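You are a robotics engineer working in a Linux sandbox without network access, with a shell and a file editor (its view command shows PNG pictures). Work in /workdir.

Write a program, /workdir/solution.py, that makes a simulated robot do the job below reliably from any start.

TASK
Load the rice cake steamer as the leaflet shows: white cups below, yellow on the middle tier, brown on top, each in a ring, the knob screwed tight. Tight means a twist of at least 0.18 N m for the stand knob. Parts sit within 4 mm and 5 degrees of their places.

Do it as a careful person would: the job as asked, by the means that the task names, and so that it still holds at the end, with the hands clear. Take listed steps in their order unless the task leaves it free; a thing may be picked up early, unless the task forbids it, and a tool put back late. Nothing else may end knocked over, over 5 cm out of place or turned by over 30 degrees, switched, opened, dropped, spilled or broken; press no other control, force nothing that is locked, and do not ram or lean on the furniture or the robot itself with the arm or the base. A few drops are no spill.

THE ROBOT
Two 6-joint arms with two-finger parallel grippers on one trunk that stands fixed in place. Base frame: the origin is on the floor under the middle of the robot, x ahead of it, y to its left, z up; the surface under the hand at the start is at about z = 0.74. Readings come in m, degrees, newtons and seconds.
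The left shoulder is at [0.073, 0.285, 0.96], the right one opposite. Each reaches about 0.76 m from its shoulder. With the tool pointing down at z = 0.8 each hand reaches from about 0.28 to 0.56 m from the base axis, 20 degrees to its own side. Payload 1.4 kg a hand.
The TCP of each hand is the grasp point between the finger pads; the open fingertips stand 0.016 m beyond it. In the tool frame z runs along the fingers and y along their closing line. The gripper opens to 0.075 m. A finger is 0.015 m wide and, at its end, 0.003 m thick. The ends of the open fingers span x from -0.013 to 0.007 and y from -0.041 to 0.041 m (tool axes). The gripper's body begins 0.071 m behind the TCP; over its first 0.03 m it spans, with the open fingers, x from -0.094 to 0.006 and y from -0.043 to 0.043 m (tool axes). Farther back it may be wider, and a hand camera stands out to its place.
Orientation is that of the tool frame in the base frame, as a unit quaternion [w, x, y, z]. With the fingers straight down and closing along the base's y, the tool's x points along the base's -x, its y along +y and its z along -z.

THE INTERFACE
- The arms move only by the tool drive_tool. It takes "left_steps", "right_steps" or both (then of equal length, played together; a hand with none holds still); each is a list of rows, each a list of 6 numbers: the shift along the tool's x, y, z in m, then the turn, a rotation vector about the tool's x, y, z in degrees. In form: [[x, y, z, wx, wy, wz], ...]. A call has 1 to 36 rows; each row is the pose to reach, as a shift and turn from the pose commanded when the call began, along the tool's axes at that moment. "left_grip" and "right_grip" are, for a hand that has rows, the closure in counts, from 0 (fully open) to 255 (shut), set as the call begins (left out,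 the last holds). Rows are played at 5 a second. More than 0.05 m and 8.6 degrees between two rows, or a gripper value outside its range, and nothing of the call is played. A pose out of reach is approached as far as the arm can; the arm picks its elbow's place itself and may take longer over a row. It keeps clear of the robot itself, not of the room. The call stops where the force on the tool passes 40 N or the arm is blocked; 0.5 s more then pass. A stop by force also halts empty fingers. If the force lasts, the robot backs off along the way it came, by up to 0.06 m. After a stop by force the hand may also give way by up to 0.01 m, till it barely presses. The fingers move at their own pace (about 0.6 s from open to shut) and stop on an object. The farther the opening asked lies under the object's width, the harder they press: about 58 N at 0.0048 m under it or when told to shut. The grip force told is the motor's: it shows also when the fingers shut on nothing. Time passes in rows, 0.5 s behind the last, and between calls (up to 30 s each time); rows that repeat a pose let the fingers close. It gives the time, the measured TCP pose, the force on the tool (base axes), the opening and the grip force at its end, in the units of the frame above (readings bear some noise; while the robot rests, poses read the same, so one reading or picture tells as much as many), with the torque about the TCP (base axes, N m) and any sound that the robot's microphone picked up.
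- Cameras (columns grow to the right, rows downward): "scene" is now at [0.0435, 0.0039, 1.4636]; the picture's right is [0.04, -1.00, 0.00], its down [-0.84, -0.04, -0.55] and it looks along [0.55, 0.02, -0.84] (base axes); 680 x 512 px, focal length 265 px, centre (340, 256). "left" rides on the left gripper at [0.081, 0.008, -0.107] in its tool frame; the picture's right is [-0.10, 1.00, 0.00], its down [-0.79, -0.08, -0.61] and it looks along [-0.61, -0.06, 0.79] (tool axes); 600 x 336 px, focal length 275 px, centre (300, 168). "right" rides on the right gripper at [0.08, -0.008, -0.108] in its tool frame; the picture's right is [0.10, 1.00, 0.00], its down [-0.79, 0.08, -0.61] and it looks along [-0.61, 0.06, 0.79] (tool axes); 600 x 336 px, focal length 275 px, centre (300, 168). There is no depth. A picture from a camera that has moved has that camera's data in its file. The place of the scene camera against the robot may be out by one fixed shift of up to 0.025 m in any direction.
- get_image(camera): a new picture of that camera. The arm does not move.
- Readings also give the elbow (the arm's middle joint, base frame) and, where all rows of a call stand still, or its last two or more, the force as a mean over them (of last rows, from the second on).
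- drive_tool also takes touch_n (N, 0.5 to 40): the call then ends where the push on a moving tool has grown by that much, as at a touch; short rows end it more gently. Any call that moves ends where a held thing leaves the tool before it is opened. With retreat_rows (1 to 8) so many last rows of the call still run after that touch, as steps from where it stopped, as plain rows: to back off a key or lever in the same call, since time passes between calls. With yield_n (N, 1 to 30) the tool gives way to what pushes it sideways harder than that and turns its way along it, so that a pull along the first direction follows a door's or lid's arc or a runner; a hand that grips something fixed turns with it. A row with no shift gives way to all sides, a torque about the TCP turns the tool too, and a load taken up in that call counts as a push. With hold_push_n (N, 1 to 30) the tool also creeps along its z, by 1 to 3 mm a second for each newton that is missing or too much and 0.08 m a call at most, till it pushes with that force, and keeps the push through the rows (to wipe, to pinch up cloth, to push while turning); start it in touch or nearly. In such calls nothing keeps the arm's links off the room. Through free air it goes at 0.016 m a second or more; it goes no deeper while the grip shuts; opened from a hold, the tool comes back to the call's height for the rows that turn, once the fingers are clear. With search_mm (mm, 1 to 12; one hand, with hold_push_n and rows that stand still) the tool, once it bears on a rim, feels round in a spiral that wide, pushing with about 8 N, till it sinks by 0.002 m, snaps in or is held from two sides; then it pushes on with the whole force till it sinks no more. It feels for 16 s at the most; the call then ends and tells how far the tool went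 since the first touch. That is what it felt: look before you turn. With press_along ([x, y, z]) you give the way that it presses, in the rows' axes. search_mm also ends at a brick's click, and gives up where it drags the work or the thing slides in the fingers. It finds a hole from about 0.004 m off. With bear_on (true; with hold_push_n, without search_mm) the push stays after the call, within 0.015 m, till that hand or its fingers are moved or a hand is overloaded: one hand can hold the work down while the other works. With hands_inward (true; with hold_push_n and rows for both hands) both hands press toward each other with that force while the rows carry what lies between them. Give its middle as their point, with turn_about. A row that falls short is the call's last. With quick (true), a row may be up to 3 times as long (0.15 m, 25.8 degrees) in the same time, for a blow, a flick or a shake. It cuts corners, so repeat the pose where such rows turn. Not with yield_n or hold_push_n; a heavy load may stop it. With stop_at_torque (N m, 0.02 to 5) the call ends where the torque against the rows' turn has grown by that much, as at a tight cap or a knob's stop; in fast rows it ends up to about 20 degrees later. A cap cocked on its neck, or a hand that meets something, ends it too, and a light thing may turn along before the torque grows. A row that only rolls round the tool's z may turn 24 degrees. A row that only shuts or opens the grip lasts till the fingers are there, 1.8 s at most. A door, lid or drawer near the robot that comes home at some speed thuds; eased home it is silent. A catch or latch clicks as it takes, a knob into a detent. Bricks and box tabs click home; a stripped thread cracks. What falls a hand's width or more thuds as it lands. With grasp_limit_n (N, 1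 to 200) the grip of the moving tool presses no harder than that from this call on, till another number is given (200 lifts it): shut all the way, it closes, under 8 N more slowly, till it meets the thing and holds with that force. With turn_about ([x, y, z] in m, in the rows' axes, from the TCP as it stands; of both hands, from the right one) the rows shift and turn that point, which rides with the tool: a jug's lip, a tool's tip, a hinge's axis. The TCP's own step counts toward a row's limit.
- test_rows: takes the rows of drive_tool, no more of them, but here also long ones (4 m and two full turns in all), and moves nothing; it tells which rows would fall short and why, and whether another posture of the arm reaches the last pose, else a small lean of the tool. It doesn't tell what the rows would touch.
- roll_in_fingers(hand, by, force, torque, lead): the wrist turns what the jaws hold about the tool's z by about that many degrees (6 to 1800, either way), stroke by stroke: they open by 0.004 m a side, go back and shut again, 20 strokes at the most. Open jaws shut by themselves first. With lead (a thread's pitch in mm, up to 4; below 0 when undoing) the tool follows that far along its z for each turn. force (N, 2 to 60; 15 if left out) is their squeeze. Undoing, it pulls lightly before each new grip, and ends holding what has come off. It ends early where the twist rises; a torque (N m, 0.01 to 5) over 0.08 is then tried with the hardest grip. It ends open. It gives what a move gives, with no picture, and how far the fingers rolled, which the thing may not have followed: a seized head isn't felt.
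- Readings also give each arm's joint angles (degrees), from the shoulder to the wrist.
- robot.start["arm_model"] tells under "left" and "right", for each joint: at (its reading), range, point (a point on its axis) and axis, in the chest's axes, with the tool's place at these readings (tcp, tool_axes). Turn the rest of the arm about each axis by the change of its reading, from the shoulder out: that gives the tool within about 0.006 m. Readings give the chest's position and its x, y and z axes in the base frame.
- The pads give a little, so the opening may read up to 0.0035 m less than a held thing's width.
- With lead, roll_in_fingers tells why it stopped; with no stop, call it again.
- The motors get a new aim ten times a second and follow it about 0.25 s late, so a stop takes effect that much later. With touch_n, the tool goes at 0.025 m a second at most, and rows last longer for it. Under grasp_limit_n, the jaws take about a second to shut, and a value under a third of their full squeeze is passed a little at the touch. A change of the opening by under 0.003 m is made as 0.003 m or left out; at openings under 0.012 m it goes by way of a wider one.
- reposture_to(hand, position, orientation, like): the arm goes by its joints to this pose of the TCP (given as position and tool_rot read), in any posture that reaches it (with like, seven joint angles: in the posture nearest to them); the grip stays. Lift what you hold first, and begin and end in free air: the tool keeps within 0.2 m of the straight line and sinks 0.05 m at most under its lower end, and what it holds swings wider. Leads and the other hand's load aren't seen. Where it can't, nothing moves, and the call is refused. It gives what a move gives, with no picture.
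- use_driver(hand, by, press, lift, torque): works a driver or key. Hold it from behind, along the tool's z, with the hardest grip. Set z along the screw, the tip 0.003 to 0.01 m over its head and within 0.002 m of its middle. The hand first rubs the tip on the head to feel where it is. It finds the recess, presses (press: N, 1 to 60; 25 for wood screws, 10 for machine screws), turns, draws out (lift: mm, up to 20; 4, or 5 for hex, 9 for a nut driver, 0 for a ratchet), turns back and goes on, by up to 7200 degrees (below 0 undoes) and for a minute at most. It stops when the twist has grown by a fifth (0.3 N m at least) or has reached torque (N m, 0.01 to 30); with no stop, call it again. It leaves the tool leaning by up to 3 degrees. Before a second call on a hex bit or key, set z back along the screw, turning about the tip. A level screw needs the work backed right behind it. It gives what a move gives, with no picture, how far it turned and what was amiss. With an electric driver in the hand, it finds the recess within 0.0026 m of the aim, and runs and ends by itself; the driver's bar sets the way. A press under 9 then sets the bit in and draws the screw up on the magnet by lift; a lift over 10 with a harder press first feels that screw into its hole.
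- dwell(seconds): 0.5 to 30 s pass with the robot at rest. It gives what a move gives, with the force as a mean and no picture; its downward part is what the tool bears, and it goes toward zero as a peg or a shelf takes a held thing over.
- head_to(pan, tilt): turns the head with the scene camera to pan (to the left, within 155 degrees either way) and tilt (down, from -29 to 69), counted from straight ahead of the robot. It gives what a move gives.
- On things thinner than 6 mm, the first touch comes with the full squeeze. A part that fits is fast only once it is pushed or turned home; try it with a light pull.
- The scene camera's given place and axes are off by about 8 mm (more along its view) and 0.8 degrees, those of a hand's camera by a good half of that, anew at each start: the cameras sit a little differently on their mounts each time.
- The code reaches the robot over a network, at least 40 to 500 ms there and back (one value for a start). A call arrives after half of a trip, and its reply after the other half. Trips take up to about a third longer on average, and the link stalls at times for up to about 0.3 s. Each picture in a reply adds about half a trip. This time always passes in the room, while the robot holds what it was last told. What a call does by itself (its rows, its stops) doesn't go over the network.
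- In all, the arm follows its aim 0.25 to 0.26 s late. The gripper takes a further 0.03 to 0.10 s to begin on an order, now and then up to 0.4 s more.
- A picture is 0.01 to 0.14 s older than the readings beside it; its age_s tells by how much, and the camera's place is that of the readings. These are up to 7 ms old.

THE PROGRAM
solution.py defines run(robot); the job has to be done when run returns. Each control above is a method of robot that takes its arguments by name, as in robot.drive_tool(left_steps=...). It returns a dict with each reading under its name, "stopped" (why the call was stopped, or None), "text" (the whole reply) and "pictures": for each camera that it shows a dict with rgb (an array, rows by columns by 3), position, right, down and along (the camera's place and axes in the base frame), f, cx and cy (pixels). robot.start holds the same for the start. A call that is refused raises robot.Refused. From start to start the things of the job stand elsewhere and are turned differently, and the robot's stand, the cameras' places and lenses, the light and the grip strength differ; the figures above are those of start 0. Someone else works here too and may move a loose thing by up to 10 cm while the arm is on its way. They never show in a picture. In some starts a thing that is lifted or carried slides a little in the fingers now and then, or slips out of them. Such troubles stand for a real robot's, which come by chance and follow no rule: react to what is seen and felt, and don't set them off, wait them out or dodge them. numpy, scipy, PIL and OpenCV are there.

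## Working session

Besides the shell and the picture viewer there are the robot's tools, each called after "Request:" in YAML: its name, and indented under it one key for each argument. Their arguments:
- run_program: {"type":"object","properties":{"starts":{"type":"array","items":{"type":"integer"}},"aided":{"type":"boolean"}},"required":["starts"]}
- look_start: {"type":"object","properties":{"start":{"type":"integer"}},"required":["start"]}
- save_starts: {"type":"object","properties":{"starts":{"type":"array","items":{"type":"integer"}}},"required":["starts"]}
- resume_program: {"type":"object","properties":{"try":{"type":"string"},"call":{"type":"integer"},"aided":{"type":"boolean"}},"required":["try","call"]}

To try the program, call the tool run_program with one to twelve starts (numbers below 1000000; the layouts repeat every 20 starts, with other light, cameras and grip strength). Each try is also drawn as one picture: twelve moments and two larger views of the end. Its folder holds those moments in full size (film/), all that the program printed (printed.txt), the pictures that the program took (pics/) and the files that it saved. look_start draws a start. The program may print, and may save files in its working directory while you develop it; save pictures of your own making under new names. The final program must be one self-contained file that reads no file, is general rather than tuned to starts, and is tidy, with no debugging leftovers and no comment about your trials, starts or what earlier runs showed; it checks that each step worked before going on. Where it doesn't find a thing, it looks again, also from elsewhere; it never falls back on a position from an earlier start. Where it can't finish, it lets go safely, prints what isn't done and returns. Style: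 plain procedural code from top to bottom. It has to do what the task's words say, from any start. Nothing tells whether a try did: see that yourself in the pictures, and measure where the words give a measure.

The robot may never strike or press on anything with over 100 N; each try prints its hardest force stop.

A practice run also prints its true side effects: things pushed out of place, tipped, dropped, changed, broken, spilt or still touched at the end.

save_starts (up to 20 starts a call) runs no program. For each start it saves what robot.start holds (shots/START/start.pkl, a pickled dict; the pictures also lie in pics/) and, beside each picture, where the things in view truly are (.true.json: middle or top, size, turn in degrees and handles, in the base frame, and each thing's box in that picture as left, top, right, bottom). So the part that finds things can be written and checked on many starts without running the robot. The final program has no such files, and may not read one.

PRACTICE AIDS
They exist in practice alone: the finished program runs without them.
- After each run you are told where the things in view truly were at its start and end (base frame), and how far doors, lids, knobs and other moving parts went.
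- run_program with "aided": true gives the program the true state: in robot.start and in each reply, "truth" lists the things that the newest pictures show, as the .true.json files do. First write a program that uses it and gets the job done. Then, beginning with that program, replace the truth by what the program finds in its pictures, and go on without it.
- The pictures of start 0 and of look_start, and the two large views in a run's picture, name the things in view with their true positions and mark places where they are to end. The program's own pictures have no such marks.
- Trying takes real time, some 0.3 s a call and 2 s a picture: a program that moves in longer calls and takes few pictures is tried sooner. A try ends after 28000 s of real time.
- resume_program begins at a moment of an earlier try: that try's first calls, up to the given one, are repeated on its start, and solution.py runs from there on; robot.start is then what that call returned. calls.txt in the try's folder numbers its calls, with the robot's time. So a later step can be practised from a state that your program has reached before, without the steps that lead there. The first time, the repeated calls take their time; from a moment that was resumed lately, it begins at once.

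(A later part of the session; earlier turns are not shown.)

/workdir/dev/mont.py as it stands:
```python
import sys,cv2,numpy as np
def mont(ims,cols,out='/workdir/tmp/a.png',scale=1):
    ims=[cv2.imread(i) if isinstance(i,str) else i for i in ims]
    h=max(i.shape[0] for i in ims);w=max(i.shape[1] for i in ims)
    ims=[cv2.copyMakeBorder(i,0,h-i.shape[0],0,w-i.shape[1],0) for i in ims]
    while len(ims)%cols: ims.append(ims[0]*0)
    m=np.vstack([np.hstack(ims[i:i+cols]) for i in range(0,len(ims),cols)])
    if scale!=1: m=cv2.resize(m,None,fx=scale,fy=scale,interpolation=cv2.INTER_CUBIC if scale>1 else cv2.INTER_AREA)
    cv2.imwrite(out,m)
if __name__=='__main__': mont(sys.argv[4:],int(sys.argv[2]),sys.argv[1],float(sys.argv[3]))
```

```bash
cd /workdir; cat parts/60_plan.py parts/55_find.py
```

```text
# ---------------------------------------------------------------- choosing a grip

def pose_at(point, angles, tool_point=GRIP_POINT):
    """The poses with these angles that put a point of the tool at a point of the room."""
    angles = np.asarray(angles, float)
    R = axes_of(np.concatenate([np.zeros(angles.shape), angles], -1))
    return np.concatenate([point - R @ tool_point, angles], -1)


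def opening_for(thing):
    """How wide the fingers open to take a thing: less than usual where it stands in a cramped place."""
    return OPENINGS[thing["kind"]] - 0.008 * thing.get("cramped", False)


def rate_poses(job, arm, poses, opening, skip=None, lift=HOVER):
    """A mark for each working pose, from its room to move and its gap to other things; under 0 is unfit."""
    marks, points, cylinders = np.full(len(poses), -9.0), hand_points(arm["hand"], opening), obstacles(job, skip)
    room = np.minimum(joint_room(arm, poses), joint_room(arm, raised(poses, lift)) + 1)
    fit, tips = room > 0, points[:, 2] > -0.005
    if fit.any():
        gap = np.minimum(clearance(job, arm, poses[fit], points[~tips], cylinders),
                         clearance(job, arm, raised(poses[fit], 0.008), points[tips], cylinders))
        marks[fit] = np.minimum(np.minimum(room[fit] / 10, 1), np.minimum((gap - 0.002) / 0.01, 1))
    return marks


def rate_grips(job, arm, poses, opening, skip=None, lift=HOVER):
    """As rate_poses, but marked down: an awkward hand, a camera over the robot's base, a pose like a failed one."""
    marks = rate_poses(job, arm, poses, opening, skip, lift)
    heading, tilt = wrap(poses[:, 3] - bearing(poses - np.r_[SHOULDER[arm["hand"]], 0, 0, 0])), poses[:, 4]
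    favour = 1 - abs(heading) / 900 - abs(tilt - 5) / 150 - 0.3 * (tilt > 35)
    favour *= np.where((poses[:, :3] + axes_of(poses) @ arm["mount"][0])[:, 0] < 0.17, 0.3, 1)
    for hand, pose in job["failures"]:
        alike = (np.linalg.norm(poses[:, :3] - pose[:3], axis=1) < 0.02) & (hand == arm["hand"])
        favour *= 1 - alike * np.where(abs(wrap(poses[:, 3] - pose[3])) + abs(tilt - pose[4]) < 30, 0.5, 0.1)
    return marks * np.where(marks > 0, np.maximum(favour, 0.01), 1)


def grip_table(job, arm, point, opening, skip=None, lift=HOVER):
    """Poses that grip at a point, and their marks, in rows of one tilt and columns of one heading."""
    tilt, heading = np.meshgrid(TILTS, HEADINGS, indexing="ij")
    poses = pose_at(point, np.dstack([bearing(point - SHOULDER[arm["hand"]]) + heading, tilt, 0 * tilt]))
    return poses, rate_grips(job, arm, poses.reshape(-1, 6), opening, skip, lift).reshape(tilt.shape)


def best_grips(job, arm, point, kind, thing=None, lift=HOVER):
    """For each tilt, the best pose for taking or leaving a thing that is gripped at this point, and its mark."""
    poses, marks = grip_table(job, arm, point, opening_for(thing) if thing else OPENINGS[kind], thing, lift)
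    return poses[np.arange(len(TILTS)), marks.argmax(1)], marks.max(1)


def righting_grip(job, arm, thing):
    """The best angles to grip a thing across its width however it lies, so as to right it, and their mark."""
    heading, tilt = (grid.ravel() for grid in np.meshgrid(np.arange(0, 360, 6.0), np.arange(-180, 180, 5.0)))
    angles = pose_of(np.zeros(3), thing["R"] @ turn(2, heading) @ turn(1, -tilt) @ DOWN)[:, 3:]
    fit = (angles[:, 1] >= TILTS[0]) & (angles[:, 1] <= TILTS[-1] + 11) & (abs(angles[:, 2]) < 13)
    marks = rate_grips(job, arm, pose_at(grip_place(thing), angles[fit]), opening_for(thing), thing)
    left_over = np.maximum(abs(tilt[fit] - 7) - 30 - 90 * (lean(thing["R"]) > UPTURNED), 0)
    marks *= (1 - abs(angles[fit, 2]) / 60) / (1 + (left_over / 20) ** 2)
    return angles[fit][marks.argmax()], marks.max()


def crosswise_grip(job, arm, thing):
    """The best angles to grip a lying thing round its middle, from end to end if need be, and their mark."""
    middle = grip_place(dict(thing, grip=-HEIGHTS[thing["kind"]] / 2))
    poses, marks = grip_table(job, arm, middle, opening_for(thing), thing)
    skew = (axes_of(poses)[..., 1] @ thing["R"][:, 2]) ** 2
    marks *= 0.08 * (1 - 2 * skew * (1 - skew))
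    return poses.reshape(-1, 6)[marks.argmax(), 3:], marks.max()


def is_lying(thing):
    return FALLEN < lean(thing["R"]) < UPTURNED


def grip_place(thing):
    """Where a thing is gripped: on its axis, but a lying knob just over it, so that the fingertips clear the mat."""
    over = 0.004 if thing["kind"] == "knob" and is_lying(thing) else 0
    return thing["p"] + thing.get("grip", GRIP_HEIGHTS[thing["kind"]]) * thing["R"][:, 2] + over * UP


def standing_grip(kind, spot):
    """Where a thing is gripped that stands upright on a spot."""
    return spot + UP * (HEIGHTS[kind] + GRIP_HEIGHTS[kind])


def best_pair(takes, leaves):
    """The mark of the best tilt for taking a thing and leaving it, and the angles for both."""
    marks = np.minimum(takes[1], leaves[1])
    return marks.max(), takes[0][marks.argmax(), 3:], leaves[0][marks.argmax(), 3:]


def spot_cost(job, spot, near):
    """A place's distance from a given one, and more for lying close to the table's front edge."""
    return flat_distance(spot, near) + 2 * max(0.08 - from_front(job, spot), 0)


def free_spots(job, near, radius, count):
    """Clear places of some radius on the mat, the nearest to a given place first."""
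    X, Y = np.meshgrid(GRID_X[::12], GRID_Y[::12], indexing="ij")
    room = job["mat"][::12, ::12] - 0.012
    for x, y, size, _ in obstacles(job):
        room = np.minimum(room, np.hypot(X - x, Y - y) - size - 0.02)
    spots = np.c_[X[room > radius], Y[room > radius], np.full((room > radius).sum(), MAT_Z)]
    return sorted(spots, key=lambda spot: spot_cost(job, spot, near))[:count]


def plan_move(job, things, seats):
    """The best move of one of these things to one of the seats {name: place}, or to a stop on the mat, or None.

    It is (arm, thing, angles to take it, angles to leave it, the seat's name or None, the place).
    """
    if not things:
        return None
    kind, arms = things[0]["kind"], job["arms"]
    takes = {(hand, i): best_grips(job, arms[hand], grip_place(thing), kind, thing)
             for hand in HANDS for i, thing in enumerate(things)}
    leaves = {(hand, name): best_grips(job, arms[hand], standing_grip(kind, seat), kind, lift=0.035)
              for hand in HANDS for name, seat in seats.items()}
    ease = {name: max(leaves[hand, name][1].max() for hand in HANDS) for name in seats}
    options = []
    for (hand, i), grips in takes.items():
        for name, seat in seats.items():
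            mark, first, last = best_pair(grips, leaves[hand, name])
            if mark > max(0.1, min(0.45, 0.8 * ease[name], 0.8 * max(takes[h, i][1].max() for h in HANDS))):
                options.append((mark - 1.5 * ease[name], (arms[hand], things[i], first, last, name, seat)))
    for spot in [] if options else free_spots(job, np.array([0.42, 0.02]), CUP_R, 40):
        there = {hand: best_grips(job, arms[hand], standing_grip(kind, spot), kind) for hand in HANDS}
        onward = max(best_pair(there[hand], leave)[0] for (hand, _), leave in leaves.items())
        for (hand, i), grips in takes.items():
            mark, first, last = best_pair(grips, there[hand])
            if min(mark, onward) > 0:
                worth = min(mark, onward) + 0.2 * (mark + onward)
                options.append((worth, (arms[hand], things[i], first, last, None, spot)))
        if options and max(option[0] for option in options) > 0.95:
            break
    return max(options, key=lambda option: option[0])[1] if options else None


# ---------------------------------------------------------------- finding the loose things

def on_table(job):
    """The part of the grid where loose things can be."""
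    grid = np.dstack(np.meshgrid(GRID_X, GRID_Y, indexing="ij"))
    return (job["mat"] > -0.25) & (grid[..., 0] < job["back"] - 0.02) & (from_front(job, grid) > -0.035)


def batter_colour(view, cup):
    """The colour inside a cup, or None where it is no batter's."""
    inside = cup["p"] + np.vstack([circle(r, 0, 12) for r in (0.004, 0.009, 0.014)]) @ cup["R"].T
    rgb = sample(view["rgb"], project(view, inside)[None])[0] + 6
    tints = np.log(rgb[:, :2] / rgb[:, 1:]) * [2, 1]
    gaps = np.linalg.norm(TINTS * [2, 1] - np.median(tints, 0), axis=2).min(0)
    uneven = np.percentile(np.linalg.norm(tints - np.median(tints, 0), axis=1), 70)
    too_dark = gaps.argmin() == 0 and np.median(rgb) < 0.9 * np.median(view["rgb"])
    return None if gaps.min() + 2 * uneven > 0.7 or too_dark else COLOURS[gaps.argmin()]


def darkness(view, knobs):
    """How much darker the picture is at each of these places than all round it."""
    def brightness(radius):
        return sample(view["rgb"].max(2) + 5, project(view, knobs[:, None] + circle(radius, -0.012, 10)))

    inside, around = np.percentile(brightness(0.006), 40, axis=1), np.percentile(brightness(0.034), 35, axis=1)
    return 1 - inside / np.maximum(around, 1)


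def resting_poses(job, height):
    """Every pose in which a thing can stand: on the mat, on the table, or leaning over the mat's edge."""
    X, Y = np.meshgrid(GRID_X, GRID_Y, indexing="ij")
    mat, outward = job["mat"], -np.dstack(np.gradient(job["mat"], GRID))
    centres, axes = [], []
    for where, z, slope in ((mat > -0.01, MAT_Z, 0), (mat < -0.01, TABLE_Z, 0), (abs(mat + 0.02) < 0.025, 0.745, 0.38)):
        where &= on_table(job)
        centres.append(np.c_[X[where], Y[where], np.full(where.sum(), z + height)])
        axes.append(np.c_[slope * outward[where], np.ones(where.sum())])
    axes = np.vstack(axes)
    return np.vstack(centres), axes / np.linalg.norm(axes, axis=1)[:, None]


def in_sight(job, view, points):
    """Which of the points lie in the picture, and neither on a plate nor behind the loaded stand."""
    pixels, seen = project(view, points), in_picture(view, points, 8)
    for tier in job["things"]:
        if tier["kind"] == "tier":
            seen &= np.hypot(*(points - tier["p"]).T[:2]) > PLATE_R + 0.005
    for z in np.linspace(MAT_Z + 0.025, job["top"]["p"][2] + (CUP_H if job["filled"] else 0.008), 4):
        seen &= np.hypot(*(onto_plane(view, pixels, z) - job["top"]["p"]).T[:2]) > PLATE_R
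    return seen


def table_poses(job, view, kind):
    """The resting poses of a cup or the knob that a picture could show."""
    centres, axes = resting_poses(job, HEIGHTS[kind])
    seen = in_sight(job, view, centres)
    return centres[seen], axes[seen]


def stand_poses(job):
    """Poses in which a cup may come to rest on the top plate, clear of the filled rings: upright or leaning."""
    g = np.arange(-0.09, 0.09, 0.003)
    places = job["top"]["p"] + np.array([(x, y, CUP_H) for x in g for y in g if 0.025 < np.hypot(x, y) < 0.09])
    for ring in job["filled"]:
        places = places[np.hypot(*(places - ring_place(job, ring)).T[:2]) > 0.03]
    axes = np.vstack([UP, circle(0.3, 0.954, 8), circle(0.6, 0.8, 10)])
    centres = np.vstack([places + UP * (0.001 + 0.017 * np.hypot(*axis[:2])) for axis in axes])
    return centres, np.repeat(axes, len(places), 0)


def find_loose(view, kind, centres, axes):
    """The cups or knobs that a picture seems to show in or near any of these poses, the likeliest first."""
    from_hand = "q" in view
    seen = facing(view, centres, axes) > SIDE_ON
    seen &= np.linalg.norm(view["p"] - centres, axis=1) < (0.4 if from_hand else 1.5)
    centres, axes, found = centres[seen], axes[seen], []
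    marks = np.full(len(centres) + 1, -1.0)
    for i in range(0, len(centres), 8000):
        part = slice(i, min(i + 8000, len(centres)))
        marks[part] = outline_marks(view, kind, centres[part], axes[part], from_hand, 24)
        if kind == "knob":
            marks[part] *= np.clip(darkness(view, centres[part]) / 0.4, 0, 1)
    for _ in range(22 if kind == "cup" else 4):
        best = marks.argmax()
        if marks[best] < 0.15:
            break
        marks[:-1][np.hypot(*(centres - centres[best]).T[:2]) < 0.04] = -1
        thing = fit_outline(view, kind, centres[best], axes_along(axes[best]), 0.003, 3 if axes[best, 2] > 0.99 else 8)
        thing["colour"] = batter_colour(view, thing) if kind == "cup" else None
        if (thing["colour"] or kind == "knob") and shows_batter(view, thing["p"], thing["R"]):
            found.append(thing)
    return sorted(found, key=lambda thing: -thing["mark"])


def beyond_fingers(view, points):
    """Which points are close to a hand's camera, in the part of its picture that the hand does not cover."""
    inside = in_picture(view, points, 20) & (project(view, points)[:, 1] < view["c"][1] - 15)
    return inside & (np.linalg.norm(view["p"] - points, axis=1) < 0.33)


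def find_leaning(job, view):
    """An unlisted cup that a close picture shows leaning away from the camera, its batter out of sight, or None."""
    centres, axes = table_poses(job, view, "cup")
    fit = beyond_fingers(view, centres) & (facing(view, centres, axes) < 2 * SIDE_ON) & (axes[:, 2] < 0.99)
    for cup in loose(job, "cup"):
        fit &= np.hypot(*(centres - cup["p"]).T[:2]) > 0.04
    if not fit.any():
        return None
    best = np.flatnonzero(fit)[whole_parts(view, centres[fit], axes[fit], True, 12)[0].mean(2).min(0).argmax()]
    cup = fit_outline(view, "cup", centres[best], axes_along(axes[best]), 0.003, 8, whole=True)
    return cup if cup["mark"] > FAIR and part_marks(view, cup).min() > 0.2 else None


def known_cups(job):
    """Where cups stand that cannot be fallen ones mistaken: those in the rings, and those that show a strong colour."""
    coloured = [cup for colour in COLOURS[1:] for cup in loose(job, "cup", colour)]
    standing = [cup["p"] for cup in coloured if not cup.get("lost") and not is_fallen(cup)]
    return standing + [ring_place(job, ring) for ring in job["filled"]]


def find_fallen_cup(job, view):
    """The clearest cup on its side or upside down in a close picture, on the table or the top plate, or None."""
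    X, Y = np.meshgrid(GRID_X[::2], GRID_Y[::2], indexing="ij")
    mat, plate = job["mat"][::2, ::2], job["top"]["p"]
    ground = np.where(mat > 0, MAT_Z, TABLE_Z)
    ground[np.hypot(X - plate[0], Y - plate[1]) < PLATE_R] = plate[2] + 0.002
    places = np.dstack([X, Y, ground + CUP_H / 2])[on_table(job)[::2, ::2]]
    places = places[beyond_fingers(view, places)]
    for known in known_cups(job):
        places = places[np.hypot(*(places - known).T[:2]) > 0.034]
    places = places[in_sight(job, view, places + 0.007 * UP) | (places[:, 2] > MAT_Z + 0.025)]
    if len(places) == 0:
        return None
    small = {"rgb": cv2.pyrDown(view["rgb"]), "f": view["f"] / 2, "c": view["c"] / 2, "p": view["p"], "R": view["R"]}
    found = []
    for axes, lift, tries in ((circle(0.983, 0.182, 16), 0.007, 8), (circle(0.01, -1, 1), 0, 4)):
        rims = places + lift * UP + CUP_H / 2 * axes[:, None]
        marks = np.array([whole_marks(small, "cup", centres, axis, True, 12) for centres, axis in zip(rims, axes)])
        for _ in range(tries):
            way, best = np.unravel_index(marks.argmax(), marks.shape)
            marks[:, np.hypot(*(places - places[best]).T[:2]) < 0.025] = -1
            cup = fit_outline(view, "cup", rims[way, best], axes_along(axes[way]), 0.003, 8 if lift else 4)
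            rim, foot, *sides = part_marks(view, cup)
            whole = cup["mark"] > FAIR and min(rim, foot, max(sides) - 0.1) > 0.25
            alone = all(flat_distance(middle_of(cup), known) > 0.03 for known in known_cups(job))
            if whole and alone and cup["R"][:, 2] @ axes[way] > 0.95:
                upright = onto_plane(view, project(view, middle_of(cup)), places[best, 2]) + CUP_H / 2 * UP
                if cup["mark"] > fit_outline(view, "cup", upright, np.eye(3), [0.008, 0.008, 0.004], 2)["mark"] - 0.03:
                    found.append(cup)
    return max(found, key=lambda cup: cup["mark"], default=None)


def find_fallen_knob(job, view):
    """The knob, if a close picture shows it much more clearly on its side or upside down than upright, or None."""
    found = []
    for seen in find_loose(view, "knob", *table_poses(job, view, "knob"))[:2]:
        middle = onto_plane(view, project(view, middle_of(seen)), ground_under(job, seen["p"]) + KNOB_H / 2 + 0.001)
        upright, *fallen = [fit_outline(view, "knob", middle + KNOB_H / 2 * axis, axes_along(axis),
                                        [0.004, 0.004, 0.001], 9, whole=True)
                            for axis in np.vstack([UP, circle(0.01, -1, 1), circle(0.99, 0.14, 8)])]
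        found += [knob for knob in fallen if is_fallen(knob) and knob["mark"] > max(FAIR, upright["mark"] + 0.07)]
    return max(found, key=lambda knob: knob["mark"], default=None)


def loose(job, kind, colour=None):
    return [thing for thing in job["things"] if thing["kind"] == kind and colour in (None, thing.get("colour"))]


def apart(place, things, gap):
    return all(flat_distance(place, thing["p"]) > gap for thing in things)


def is_fallen(thing):
    return lean(thing["R"]) > FALLEN


def forget(job, thing):
    job["things"] = [other for other in job["things"] if other is not thing]


def cups_left(job, colour):
    """How many cups of a colour have yet to go on the stand."""
    level = COLOURS.index(colour)
    return 0 if level < job["level"] else 4 - len(job["filled"]) * (level == job["level"])


def missing(job):
    """What has yet to go on the stand and is not listed on the table."""
    cups = [colour for colour in COLOURS if len(loose(job, "cup", colour)) < cups_left(job, colour)]
    return cups + ["knob"] * (not loose(job, "knob")) + ["tier"] * (len(loose(job, "tier")) < 2 - job["level"])


def notice(job, view, kinds=("cup",)):
    """Bring the list of loose things up to date with a picture. True if it shows one that was not listed there."""
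    fresh = False
    for kind in kinds:
        for seen in find_loose(view, kind, *table_poses(job, view, kind)):
            near = [thing for thing in job["things"]
                    if thing["kind"] != "tier" and flat_distance(thing["p"], seen["p"]) < 0.035]
            if seen["mark"] > SURE and not near and not (kind == "knob" and loose(job, "knob")):
                job["things"].append(seen)
                fresh = True
            elif seen["mark"] > 0.6 and near and np.linalg.norm(seen["p"] - view["p"]) < 0.3:
                if near[0].get("colour") == seen["colour"] and not is_fallen(near[0]):
                    near[0].update(p=seen["p"], R=seen["R"], lost=False)
    return fresh


def list_cup(job, cup):
    """List a cup, if one was found, as the next of those missing, in place of any listed there."""
    if cup is not None:
        for other in loose(job, "cup"):
            if flat_distance(middle_of(other), middle_of(cup)) < 0.03:
                forget(job, other)
        job["things"] += [dict(cup, colour=colour) for colour in missing(job)[:1] if colour in COLOURS]


def notice_stray(job, view, kind):
    """List a cup or the knob that a close picture shows fallen over, or a cup out of its ring on the stand."""
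    if kind == "cup":
        strays = [cup for cup in find_loose(view, "cup", *stand_poses(job))
                  if cup["mark"] > SURE and cup["colour"] == COLOURS[job["level"]]
                  and all(flat_distance(cup["p"], ring_place(job, ring)) > 0.025 for ring in job["filled"])]
        list_cup(job, strays[0] if strays else find_fallen_cup(job, view))
    elif kind == "knob":
        knob = find_fallen_knob(job, view)
        if knob is not None:
            job["things"] = [thing for thing in job["things"] if thing["kind"] != "knob"] + [knob]


def notice_tier(job, view, place):
    """List the tiers that a close picture shows near a place, flat or leaning on something, if not listed yet."""
    guesses = [(0.04, 0, UP, 5), (0.11, 0, UP, 5)] + [(0.08, 0.035, axis, 12) for axis in circle(0.4, 0.917, 4)]
    for reach, height, axis, tilt in guesses:
        p = np.r_[place[:2], MAT_Z + height]
        seen = find_plate(view, p, axes_along(axis), reach, [0.05, 0.05, 0.01], tilt, least=9)
        low = seen and seen["p"][2] < p[2] + 0.015 + height / 2
        if low and apart(seen["p"], [job["top"]], PLATE_R) and apart(seen["p"], loose(job, "tier"), 0.03):
            job["things"].append({"kind": "tier", "p": seen["p"], "R": seen["R"]})


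def nearer_arms(job, place):
    return sorted(job["arms"].values(), key=lambda arm: flat_distance(SHOULDER[arm["hand"]], place))


def look_at(job, target, distance=0.22, heading=None, tilt=None):
    """A close picture of a place from the nearer hand that can see it, or None."""
    for arm in nearer_arms(job, target):
        pose = viewpoint(job, arm, target, distance, heading, tilt)
        if pose is not None and travel(job, arm, pose, FULL_OPENING):
            return look(job, arm)
    return None


def search_places(job, first):
    """Places all over the mat and along its edges: first those near a given place, or else beyond the other cups."""
    X, Y = np.meshgrid(GRID_X[30::65], GRID_Y[30::80], indexing="ij")
    near = (job["mat"][30::65, 30::80] > -0.09) & (X < job["back"][30::80])
    others = [thing["p"] for thing in job["things"] if thing["kind"] != "tier"] or [job["top"]["p"]]
    start = first[0] if first else np.mean(others, 0) + [0.2, 0, 0]
    return sorted(np.c_[X[near], Y[near], np.full(near.sum(), MAT_Z + 0.02)], key=lambda p: flat_distance(p, start))


def see_top(job, view):
    """Correct the top plate's pose by a picture. False if the picture does not show enough of it."""
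    top = job["top"]
    for reach, spread, holes in ((0.012, 0.003, 5), (0.11, 0.03, 9)):
        seen = find_plate(view, top["p"], top["R"], reach, [spread, spread, 0.0015], 0.7, holes)
        level = seen and abs(seen["p"][2] - top["p"][2]) < 0.006
        if level and (seen["holes"] >= 9 or abs(bearing((top["R"].T @ seen["R"])[:, 0])) < 3):
            top.update(p=seen["p"], R=turn(2, bearing(seen["R"][:, 0])))
            return True
    shift = few_holes(view, top) if "q" in view else None
    if shift is not None:
        top["p"] = top["p"] + top["R"][:, :2] @ shift
    return shift is not None


def find_stand(job, arm):
    """Look for the stand from high up all round its last place, without tilting what the hand holds."""
    heading, tilt, side = to_polar(arm["hand"], true_pose(arm))[3:] if arm["held"] else np.zeros(3)
    places = np.r_[job["top"]["p"][:2], 0.975] + np.vstack([circle(0.09, 0, 5), circle(0.19, 0, 7)])
    poses = [np.r_[p, bearing(p - SHOULDER[arm["hand"]]) + heading, tilt, side] for p in places]
    poses.sort(key=lambda pose: flat_distance(pose[:3] + axes_of(pose) @ [-0.08, 0, 0.16], job["top"]["p"]))
    found, clutter = False, job["clutter"]
    if true_pose(arm)[2] < 0.95:
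        rise(job, arm, 0.96 - true_pose(arm)[2])
    job["clutter"] = clutter + [(*job["top"]["p"][:2], 0.11, POST_TOP)]
    for pose in poses:
        if not found and joint_room(arm, pose) > 2 and travel(job, arm, pose):
            found = see_top(job, look(job, arm))
    job["clutter"] = clutter
    return found


def keep_hidden(job, former):
    """List again what the head does not show, where there is no doubt about it. Gives the places of the rest."""
    unseen = [thing for thing in former if apart(thing["p"], job["things"], 0.025)]
    for kind, colour, count in [("knob", None, 1)] + [("cup", colour, cups_left(job, colour)) for colour in COLOURS]:
        alike = [thing for thing in unseen if thing["kind"] == kind and thing.get("colour") == colour]
        if len(alike) + len(loose(job, kind, colour)) == count:
            job["things"] += [thing for thing in alike if not thing.get("lost")]
    unseen.sort(key=lambda thing: not thing.get("lost"))
    return [thing["p"] for thing in unseen if not any(thing is other for other in job["things"])]


def survey(job):
    """List the loose things anew: from the head, and from the hands for whatever the head does not show."""
    for arm in job["arms"].values():
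        park(job, arm)
    head = look_from_head(job)
    if job["surveys"] and not see_top(job, head):
        find_stand(job, nearer_arms(job, job["top"]["p"])[0])
    discs = [p for p in steel_discs(job, head, 3) if flat_distance(p, job["top"]["p"]) > 0.13]
    former = job["things"]
    kept = [tier for tier in loose(job, "tier")
            if any(flat_distance(p, tier["p"]) < 0.02 for p in discs) and not tier.get("lost")]
    kept += [thing for thing in former if is_fallen(thing) and not thing.get("lost")]
    propped = [(*tier["p"][:2], 0.13, MAT_Z + 0.1) for tier in loose(job, "tier") if tier.get("lost")]
    job.update(things=kept, stale=False, surveys=job["surveys"] + 1, clutter=[ANY_LOOSE_THING] + propped)
    notice(job, head, ("cup", "knob"))
    likely = [p for p in discs if "tier" in missing(job) and apart(p, loose(job, "tier"), 0.025)]
    likely += keep_hidden(job, former)
    for count, place in enumerate(likely + likely[:1] * 2 + search_places(job, likely), job["surveys"]):
        view = look_at(job, place, heading=(-60, 0, 60)[count % 3], tilt=-10) if missing(job) else None
        if view is not None:
            if "tier" in missing(job):
                notice_tier(job, view, place)
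            notice(job, view, ("cup", "knob"))
            if set(missing(job)) & set(COLOURS):
                list_cup(job, find_leaning(job, view))
            if job["surveys"] > 1 and missing(job):
                notice_stray(job, view, "cup" if missing(job)[0] in COLOURS else missing(job)[0])
    job["clutter"] = []
    return not missing(job)
```

```bash
cd /workdir; cat parts/00_head.py parts/80_knob.py parts/90_run.py; cat dev/e19.py; cat dev/t86.py; ls runs | tail -12
```

```text
"""Load the rice cake steamer: white cups, tier, yellow cups, tier, brown cups, knob.

Lengths are in metres and angles in degrees. A pose is [x, y, z, heading, tilt, side]:
at zero angles the fingers point down and the hand's camera is on the robot's side.
"""
import cv2
import numpy as np
from scipy import ndimage
from scipy.optimize import least_squares, minimize
from scipy.spatial.transform import Rotation

# The robot.
HANDS = ("left", "right")
SHOULDER = {"left": np.array([0.06, 0.3, 0.96]), "right": np.array([0.06, -0.3, 0.96])}
UPPER_ARM, FOREARM, WRIST_LINK = 0.264, np.array([0.245, 0.0, 0.06]), 0.074
WRIST_TO_TCP = np.array([0.044, 0.0, 0.1664])
WRIST_BODY = np.array([(x, y, z) for x in (0.04, 0.06, 0.085)
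                       for y, z in ((-0.03, 0), (-0.02, -0.025), (0, -0.033), (0.02, -0.025), (0.03, 0))]
                      + [(0.085, y, z) for y in (-0.03, -0.01, 0.01, 0.03) for z in (0.02, 0.04, 0.06, 0.08)])
JOINT_LOW = np.array([-140.0, -85.0, 29.0, -86.0, -85.0, -116.0])
JOINT_HIGH = np.array([140.0, 115.0, 170.0, 86.0, 85.0, 116.0])
JOINT_LAG = np.array([[-0.42, -1.55, -0.95, -0.75, -0.75, -0.65], [0.42, 1.2, 0.63, 0.65, 0.75, 0.7]])
JOINT_SOFTNESS = np.array([0.72, 0.85, 0.85, 4.6, 4.6, 4.6])
JOINT_GIVE = np.array([0.5, 0.06, 0.02, 0.06, 0.14, 0.1])
STRAIGHT_ELBOW, FULL_OPENING = 13.8, 0.075
FINGERTIPS = np.array([[0.0055, 0.0388, 0.016], [0.0055, -0.0388, 0.016]])
# What an arm's errors are likely to be: six joint offsets, two sags and the two tilts of its foot.
USUAL_ERRORS = np.array([0, 0, 0, 0, 0, 0, 0.45, 0.7, 0, 0])
ERROR_SPREADS = np.array([1, 0.8, 1, 4, 4, 4, 0.2, 0.3, 0.7, 0.7])
PARK = {"left": np.array([0.09, 0.51, 0.99, 80.0, 0.0, 0.0]),
        "right": np.array([0.25, -0.37, 0.99, -10.0, 0.0, 0.0])}
WORKPLACE = {"left": np.array([0.4, 0.15]), "right": np.array([0.4, -0.15])}
POLAR_SCALE = np.array([1, 0.007, 1, 0.002, 0.002, 0.002])
DOWN = np.diag([-1.0, 1.0, -1.0])
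UP = np.array([0.0, 0.0, 1.0])

# The parts. A plate's heights count from its upper face.
TABLE_Z, MAT_Z = 0.74, 0.75
PLATE_R, PLATE_THICK, STAND_PLATE_H, TIER_PITCH = 0.0825, 0.003, 0.021, 0.042
SLEEVE_R, SLEEVE_H, POST_R, POST_TOP = 0.011, 0.039, 0.004, 0.909
RING_AT, RING_H = 0.052, 0.005
CUP_R, CUP_H, FOOT_R = 0.024, 0.028, 0.0188
KNOB_R, KNOB_H, HUB_R, KNOB_LEAD_IN, THREAD_PITCH = 0.015, 0.025, 0.0105, 0.0075, 0.00125
HOLES = np.array([[r * np.cos(np.radians(a + 90 * k)), r * np.sin(np.radians(a + 90 * k)), 0.0]
                  for k in range(4)
                  for r, a in ((0.030, 0), (0.044, 0), (0.058, 0), (0.070, 8), (0.070, -8))])
# Outlines: the rim's radius and half width, the side's two ends (radius, depth) and the side's weight.
OUTLINES = {"cup": (0.0232, 0.0008, (0.0221, 0.007), (0.0193, 0.025), 0.6),
            "knob": (0.01235, 0.0, (0.0145, 0.004), (0.0145, 0.016), 1.15)}
KNOB_DEPTHS = np.linspace(0, KNOB_H, 14)
KNOB_RADII = np.interp(KNOB_DEPTHS, [0, 0.003, 0.016, 0.02], [0.01235, 0.0147, 0.0147, HUB_R])
COLOURS = ("white", "yellow", "brown")
# The batters' tints, log(red / green) and log(green / blue), from pale with glare to full.
TINTS = np.linspace([[0.0, 0.04], [0.12, 0.45], [0.27, 0.14]], [[0.12, 0.15], [0.26, 1.2], [0.57, 0.66]], 6)
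HEIGHTS = {"cup": CUP_H, "knob": KNOB_H, "tier": PLATE_THICK}
RADII = {"cup": (CUP_R, FOOT_R), "knob": (KNOB_R, HUB_R), "tier": (PLATE_R, PLATE_R)}
WIDTHS = {"cup": 0.046, "knob": 0.028, "tier": 0.02}
WEIGHTS = {"cup": 0.4, "knob": 0.2, "tier": 3.0}
SURE, FAIR, FAINT = 0.46, 0.38, 0.27
LEANING, FALLEN, KNOB_LYING, UPTURNED, SIDE_ON = 12, 45, 82, 135, 0.18

# Gripping.
GRIP_POINT, HOVER = np.array([-0.004, 0.0, 0.0]), 0.045
TILTS, HEADINGS = np.arange(-30, 41, 5.0), np.arange(-135, 136, 7.5)
OPENINGS = {"cup": 0.068, "knob": 0.052, "tier": 0.046}
GRIP_HEIGHTS = {"cup": 0.0, "knob": -0.007, "tier": 0.031}
GRIP_FORCES, GRIP_STIFFNESS = {"cup": 20, "knob": 40, "tier": 200}, 12000
# Where to feel for the post: most of all along the hand's heading, the way in which its camera judges worst.
PROBES = 0.0028 * np.array([[0, 0, 0], [0, 0, 0], [1, 0, 0], [-1, 0, 0],
                            [0.3, 1, 0], [0.3, -1, 0], [2, 0, 0], [-2, 0, 0]])

# The knob's last twist (N m, read with the joints' friction in it) and the push that keeps the stand still (N).
TWIST_AIM, TWIST_ENOUGH, TWIST_PRESS = 0.44, 0.33, 20

# Room to keep out of, as cylinders (x, y, radius, top), while it is not known where things stand.
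ANY_LOOSE_THING, ANYTHING = (0.4, 0.0, 1.0, MAT_Z + 0.05), (0.4, 0.0, 1.0, POST_TOP + 0.021)

# The grid on which the table is mapped.
GRID = 0.002
GRID_X, GRID_Y = np.arange(0.12, 0.9, GRID), np.arange(-0.6, 0.86, GRID)


# ---------------------------------------------------------------- the knob

def knob_grip(job, turned):
    """Where the knob is gripped on the post after it has been turned by some angle."""
    foot = max(POST_TOP - KNOB_LEAD_IN - THREAD_PITCH * turned / 360, job["top"]["p"][2] + SLEEVE_H)
    return standing_grip("knob", np.r_[job["top"]["p"][:2], foot])


def plan_stroke(job, arm):
    """The hand's angles at the start and at the end of the best clockwise stroke, or None."""
    poses, marks = grip_table(job, arm, knob_grip(job, 0), OPENINGS["knob"], lift=0.008)
    strokes = []
    for row, fit in zip(poses, (marks > 0.4) & (abs(HEADINGS) <= 70)):
        labels, count = ndimage.label(fit)
        strokes += [row[labels == label][[-1, 0], 3:] for label in range(1, count + 1)]
    strokes = [(first, last) for first, last in strokes if first[0] - last[0] > 40]
    return max(strokes, key=lambda stroke: stroke[0][0] - stroke[1][0] - abs(stroke[0][1] - 12), default=None)


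def swing(job, arm, point, angles, step=7.0, **options):
    """Turn the hand about its grip point, which is to stay at a given point, to these angles."""
    start = true_pose(arm)[3:]
    end = np.r_[start[0] + wrap(angles[0] - start[0]), angles[1:]]
    path = pose_at(point, eased(start, end, int(np.linalg.norm(end - start) / step + 2.5)))
    return follow(job, arm, joints_for(arm, path), **options)


def press(job, arm, force):
    """Change smoothly to pressing the held knob down with this force."""
    before, arm["held"]["press"] = arm["aim"], force
    drive(job, arm, list(np.linspace(before, slack(arm), 5)) + [slack(arm)])


def tighten(job, arm, first, last):
    """Bear down on the knob so that the stand cannot spin, and turn it in small steps. Gives the twist reached."""
    press(job, arm, TWIST_PRESS)
    p, R = true_place(arm)
    point, twists = np.r_[job["top"]["p"][:2], (p + R @ GRIP_POINT)[2]], [0, 0]
    for heading in np.arange(first[0] - 4, max(last[0], first[0] - 42), -3.0):
        swing(job, arm, point, np.r_[heading, first[1:]])
        twists.append(arm["reply"][arm["hand"] + "_torque"][2])
        if min(twists[-2:]) > TWIST_AIM:
            break
    press(job, arm, 0)
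    return np.median(twists[-3:])


def screw_down(job, arm):
    """Turn the knob on the post, stroke by stroke, till it is tight. Gives the twist reached."""
    stroke, turned, twists, snug = plan_stroke(job, arm), 0.0, [0.0, 0.0], False
    for _ in range(0 if stroke is None else 130):
        let_go(job, arm, OPENINGS["knob"])
        if not arm["aim_known"]:
            reset_aim(job, arm)
        point = knob_grip(job, turned)
        swing(job, arm, point, stroke[0])
        drive(job, arm, [slack(arm)])
        grip(job, arm, 200)
        if abs(arm["opening"] - WIDTHS["knob"]) > 0.004:
            break
        hold(arm, {"kind": "knob", "p": point - UP * GRIP_HEIGHTS["knob"], "R": np.eye(3), "press": 4})
        if snug:
            twists.append(tighten(job, arm, *stroke))
            snug = twists[-1] > TWIST_ENOUGH / 2
        else:
            nearly_home = point[2] < knob_grip(job, np.inf)[2] + 0.001
            snug = not swing(job, arm, point, stroke[1], 6.0, stop_at_torque=0.15 if nearly_home else 0.3)
        turned += wrap(stroke[0][0] - true_pose(arm)[3])
        if twists[-1] > TWIST_AIM or min(twists[-2:]) > TWIST_ENOUGH or turned > 3600:
            break
    let_go(job, arm, OPENINGS["knob"])
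    if stroke is not None:
        swing(job, arm, knob_grip(job, turned), (stroke[0] + stroke[1]) / 2)
    job["clutter"] = [(*job["top"]["p"][:2], KNOB_R, knob_grip(job, turned)[2] - GRIP_HEIGHTS["knob"])]
    rise(job, arm)
    return twists[-1]


def knob_is_home(job):
    """Whether a close picture shows the knob upright and down on the top sleeve."""
    for heading in (0, 50, -50, 25, -25):
        view = look_at(job, job["top"]["p"] + UP * 0.02, 0.21, heading, 10)
        if view is not None and not see_top(job, view):
            find_stand(job, nearer_arms(job, job["top"]["p"])[0])
        elif view is not None:
            top = job["top"]["p"] + UP * (SLEEVE_H + KNOB_H)
            knob = fit_outline(view, "knob", top + UP * 0.002, np.eye(3), [0.001, 0.001, 0.004], 3)
            if knob["mark"] > FAIR and np.linalg.norm(knob["p"] - top) < 0.004:
                return True
    return False


def fit_knob(job):
    """Put the knob on the post and screw it tight."""
    for _ in range(5):
        fetched = fetch(job, "knob", None, lambda job: {"post": post_tip(job)})
        if fetched is None:
            return False
        arm, _, angles = fetched
        if put_on_post(job, arm, angles, 0.007):
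            return screw_down(job, arm) > TWIST_ENOUGH and knob_is_home(job)
    return False


# ---------------------------------------------------------------- the job

def new_job(robot):
    """What is known of the job. Till the table has been seen, the arms keep high and close to the robot."""
    return {"robot": robot, "arms": {hand: new_arm(robot.start, hand) for hand in HANDS}, "head_error": np.zeros(6),
            "top": {"p": np.array([2.0, 0.0, MAT_Z]), "R": np.eye(3)}, "level": 0, "filled": [], "things": [],
            "stale": True, "surveys": 0, "failures": [], "dropped": set(), "clutter": [ANYTHING], "doubt": 0.035,
            "back": np.full(len(GRID_Y), 0.6), "front": (1, 0.2), "wall": -0.62}


def find_steamer(job):
    """Find the stand and the tiers, with the head turned another way at each attempt."""
    for pan, tilt in ((15, 58), (8, 55), (22, 60), (15, 52)):
        take_readings(job, job["robot"].head_to(pan=pan, tilt=tilt))
        if calibrate(job):
            return True
    return False


def run(robot):
    job = new_job(robot)
    steps = [("finding the stand and the tiers", find_steamer), ("the white cups", fill_rings),
             ("the middle tier", add_tier), ("the yellow cups", fill_rings),
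             ("the top tier", add_tier), ("the brown cups", fill_rings), ("the knob", fit_knob)]
    try:
        while steps and steps[0][1](job):
            steps.pop(0)
    except robot.Refused as refusal:
        print("The robot refused a move:", refusal)
    for arm in job["arms"].values():
        put_aside(job, arm)
        park(job, arm)
    if steps:
        print("Not done:", ", ".join(name for name, _ in steps))
    else:
        print("The steamer is loaded and its knob is tight.")
_CAP=1500
_DROP=[]
_fo=follow
def _tt(arm): return [(t['name'][:9],t['centre'],t['tilt']) for t in arm['reply'].get('truth',[]) if 'tier' in t['name'] or t.get('tilt',0)>5]
def follow(job,arm,path,opening=None,**o):
    if _DROP and arm['held'] is not None and arm['held']['kind']=='tier':
        P=true_place(arm,np.asarray(path))[0]
        d=np.hypot(*(P-job['top']['p']).T[:2])
        if d[0]>0.17 and d[-1]<0.03:
            k=int(np.argmax(d<_DROP.pop()))
            _fo(job,arm,path[:k+1]);drive(job,arm,[arm['aim']]*3,opening=0.035);rise(job,arm,0.01);grip(job,arm,30)
            print('drop',len(_LOG),true_pose(arm).round(3),_tt(arm));arm['aim_known']=False
            return False
    return _fo(job,arm,path,opening,**o)
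def _fine(job):
    for arm in job['arms'].values(): put_aside(job,arm);park(job,arm)
def dev_main(robot):
    job=new_job(robot)
    print('cal',find_steamer(job));survey(job)
    rng=np.random.default_rng(int(abs(job['top']['p'][0])*1e6))
    global cups_left,fill_rings
    if job['top']['p'][0]<0.48 and job['top']['p'][1]<0.2:
        print('filled',fill_rings(job))
        _DROP[:]=[rng.uniform(0.12,0.16)]
        print('tier',add_tier(job),len(_LOG))
    else:
        cups_left=lambda job,colour:4
        fill_rings=lambda job:True
        for n in range(2):
            _DROP[:]=[rng.uniform(0.12,0.16)]*n
            ok=add_tier(job);print('tier',n,ok,len(_LOG))
            if not ok: break
    _fine(job)
from u2 import *
import sol
L=load('043_start151');job=pickle.loads(L['end']);job['mat']=L['mat']
print(job['top']['p'],job['filled'],[(t['kind'],t['p']) for t in job['things']])
cup=loose(job,'cup')[0]
full=sol.WRIST_BODY.copy()
for name,W in (('new',full),('old',full[:15])):
    sol.WRIST_BODY=W
    for h,arm in job['arms'].items():
        poses,marks=grip_table(job,arm,grip_place(cup),OPENINGS['cup'],cup)
        o=np.argsort(-marks.ravel())[:4]
        print(name,h,[(poses.reshape(-1,6)[i,3:5].round(),round(marks.ravel()[i],3),round(float(joint_room(arm,poses.reshape(-1,6)[i])),1)) for i in o])
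044_start156
044_start157
044_start158
044_start159
045_start141
045_start151
045_start152
045_start153
045_start154
045_start155
045_start156
045_start157
```

```bash
cd /workdir; grep -v 'trim True\|sink\|see_top True\|check_ring True\|see_again  True\|stops so far' runs/045_start152/debug.txt | head -60; ls runs/045_start152 | head -40; cat dev/u2.py; cat dev/spy1.py | head -80
```

```text
  [39] adjust n=18 max=2.4 med=1.0 (1.8s)
  [40] calibrate True (4.9s)
cal True
  [41] notice fresh [(None, array([0.285, 0.225]))] missing [] (3.0s)
  [41] survey True n=15 missing [] (3.1s)
 STEP add_tier t=82 call 41
  [41] plan_tier left [0.39  0.68  0.753] take [147. -25.] leave [-119.  -25.] (0.1s)
  [51] travel FAILED [   0.4662    0.2546    0.9659 -119.0438  -25.        0.    ] (5.9s)
  [51] feel_for_post False (5.9s)
  [55] see_top False [0. 0. 0.] -0.0
  [58] find_stand True (0.5s)
  [58] travel FAILED [   0.4651    0.2518    0.9659 -119.4566  -25.        0.    ] (5.0s)
  [58] feel_for_post False (5.0s)
  [61] see_top False [0. 0. 0.] -0.0
  [64] see_top False [0. 0. 0.] -0.0
  [67] find_stand True (0.3s)
  [69] notice fresh [(None, array([0.285, 0.225]))] missing ['tier'] (2.9s)
  [74] drive_tool None ['heard: thud, thud']
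  [150] survey False n=14 missing ['tier'] (31.6s)
  [150] plan_tier left [0.522 0.454 0.753] take [123. -25.] leave [106. -25.] (0.0s)
  [154] straight True off [ 8.6  3.1 16. ] room 22.5 (0.0s)
  [155] straight True off [ 6.2  1.1 15.2] room 22.5 (0.0s)
  [158] straight True off [ 4.3  3.9 11.4] room 22.5 (0.0s)
  [159] straight True off [ 8.   2.3 18.4] room 22.5 (0.0s)
  [160] straight True off [ 7.2  1.9 16.3] room 22.5 (0.0s)
  [163] straight True off [ 5.1  3.6 13.6] room 22.5 (0.0s)
  [164] straight True off [ 5.  -0.4 16.3] room 22.5 (0.0s)
  [165] straight True off [ 8.2  1.6 16.3] room 22.6 (0.0s)
  [168] straight True off [ 6.3  3.5 13.9] room 22.2 (0.0s)
  [169] straight True off [ 5.   3.  12.8] room 19.3 (0.0s)
  [169] take FAILED (0.9s)
  [172] notice fresh [(None, array([0.285, 0.225]))] missing ['tier'] (2.7s)
  [259] survey False n=14 missing ['tier'] (29.2s)
  [259] plan_tier left [0.522 0.453 0.752] take [-94. -30.] leave [-112.  -30.] (0.0s)
  [264] straight True off [ 6.8  2.5 14.4] room 15.6 (0.0s)
  [267] straight True off [ 7.6  0.5 11.1] room 15.7 (0.0s)
  [268] straight True off [ 6.9  2.5 14.5] room 15.6 (0.0s)
  [269] straight True off [ 7.2  3.5 15.8] room 16.1 (0.0s)
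  [272] straight True off [ 5.5  0.4 11.4] room 16.1 (0.0s)
  [273] straight True off [ 4.   3.3 13.9] room 16.1 (0.0s)
  [274] straight True off [ 6.8  3.4 14.5] room 15.9 (0.0s)
  [277] straight True off [ 9.2  1.9 13.2] room 15.4 (0.0s)
  [278] straight True off [ 5.3 -0.1 12. ] room 15.3 (0.0s)
  [278] take FAILED (0.8s)
  [282] notice fresh [(None, array([0.285, 0.225]))] missing ['tier'] (2.6s)
  [367] survey False n=14 missing ['tier'] (27.7s)
  [367] plan_tier left [0.522 0.455 0.752] take [11. 35.] leave [-7. 35.] (0.0s)
  [371] straight True off [12.5  4.7 18.6] room 68.5 (0.0s)
  [372] straight True off [12.1  3.  17. ] room 68.5 (0.0s)
  [375] straight True off [14.4  4.7 19.1] room 68.1 (0.0s)
  [376] straight True off [12.3  3.3 16. ] room 68.1 (0.0s)
  [377] straight True off [15.4  5.5 19.3] room 69.2 (0.0s)
  [380] straight True off [15.1  5.5 20.3] room 67.0 (0.0s)
  [381] straight True off [15.4  3.6 19.6] room 67.9 (0.0s)
  [382] straight True off [12.7  8.5 18.5] room 69.0 (0.0s)
  [385] straight True off [14.9  4.2 20.2] room 67.5 (0.0s)
  [386] straight True off [13.5  5.1 25. ] room 61.7 (0.0s)
  [386] take FAILED (0.4s)
  [389] notice fresh [(None, array([0.285, 0.225]))] missing ['tier'] (2.2s)
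  [472] survey False n=14 missing ['tier'] (27.5s)
calls.txt
debug.txt
film
film.png
log.pkl
pics
printed.txt
solution.py
state_41.pkl
import sys,pickle,glob,json,cv2,numpy as np
sys.path.insert(0,'/workdir/dev')
from mont import mont
from sol import *
np.set_printoptions(precision=4,suppress=True,linewidth=170)
def load(run):
    f=sorted(glob.glob(f'/workdir/runs/{run}*/log.pkl'))[0]
    return pickle.load(open(f,'rb'))
def entry_view(L,i):
    """calibrated view and job state of log entry i (0-based)"""
    n,k,r,st=L['log'][i];job=pickle.loads(st);job.setdefault("front",(1,GRID_X[(L["mat"]>0).any(1).argmax()]));job.setdefault("failures",[]);job['mat']=L['mat'];cam=k['camera']
    v=make_view(r['pictures'][cam])
    if cam=='scene':
        return dict(v,p=v['p']+job['head_error'][:3],R=from_rotvec(job['head_error'][3:])@v['R']),job
    arm=job['arms'][cam];arm['errors']=np.r_[arm['errors'],np.zeros(13)][:13];v['q']=arm['q'];p,R=true_place(arm)
    return dict(v,p=p+R@arm['mount'][0],R=R@arm['mount'][1]),job
def bgr(v): return np.clip(v['rgb'],0,255).astype(np.uint8)[...,::-1].copy()
def images(L,cam=None): return [i for i,e in enumerate(L['log']) if e[0]=='get_image' and (cam is None or e[1]['camera']==cam or (cam=='hand' and e[1]['camera']!='scene'))]
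def read_place(reply, hand):
    w, x, y, z = reply[hand + "_tool_rot"]
    return np.array(reply[hand + "_position"]), Rotation.from_quat([x, y, z, w]).as_matrix()
_spy('adjust',lambda a,k,r:'n=%d max=%.1f med=%.1f'%(len(r),r.max(),np.median(r)))
_spy('travel',lambda a,k,r:None if r else 'FAILED %s'%a[2])
```

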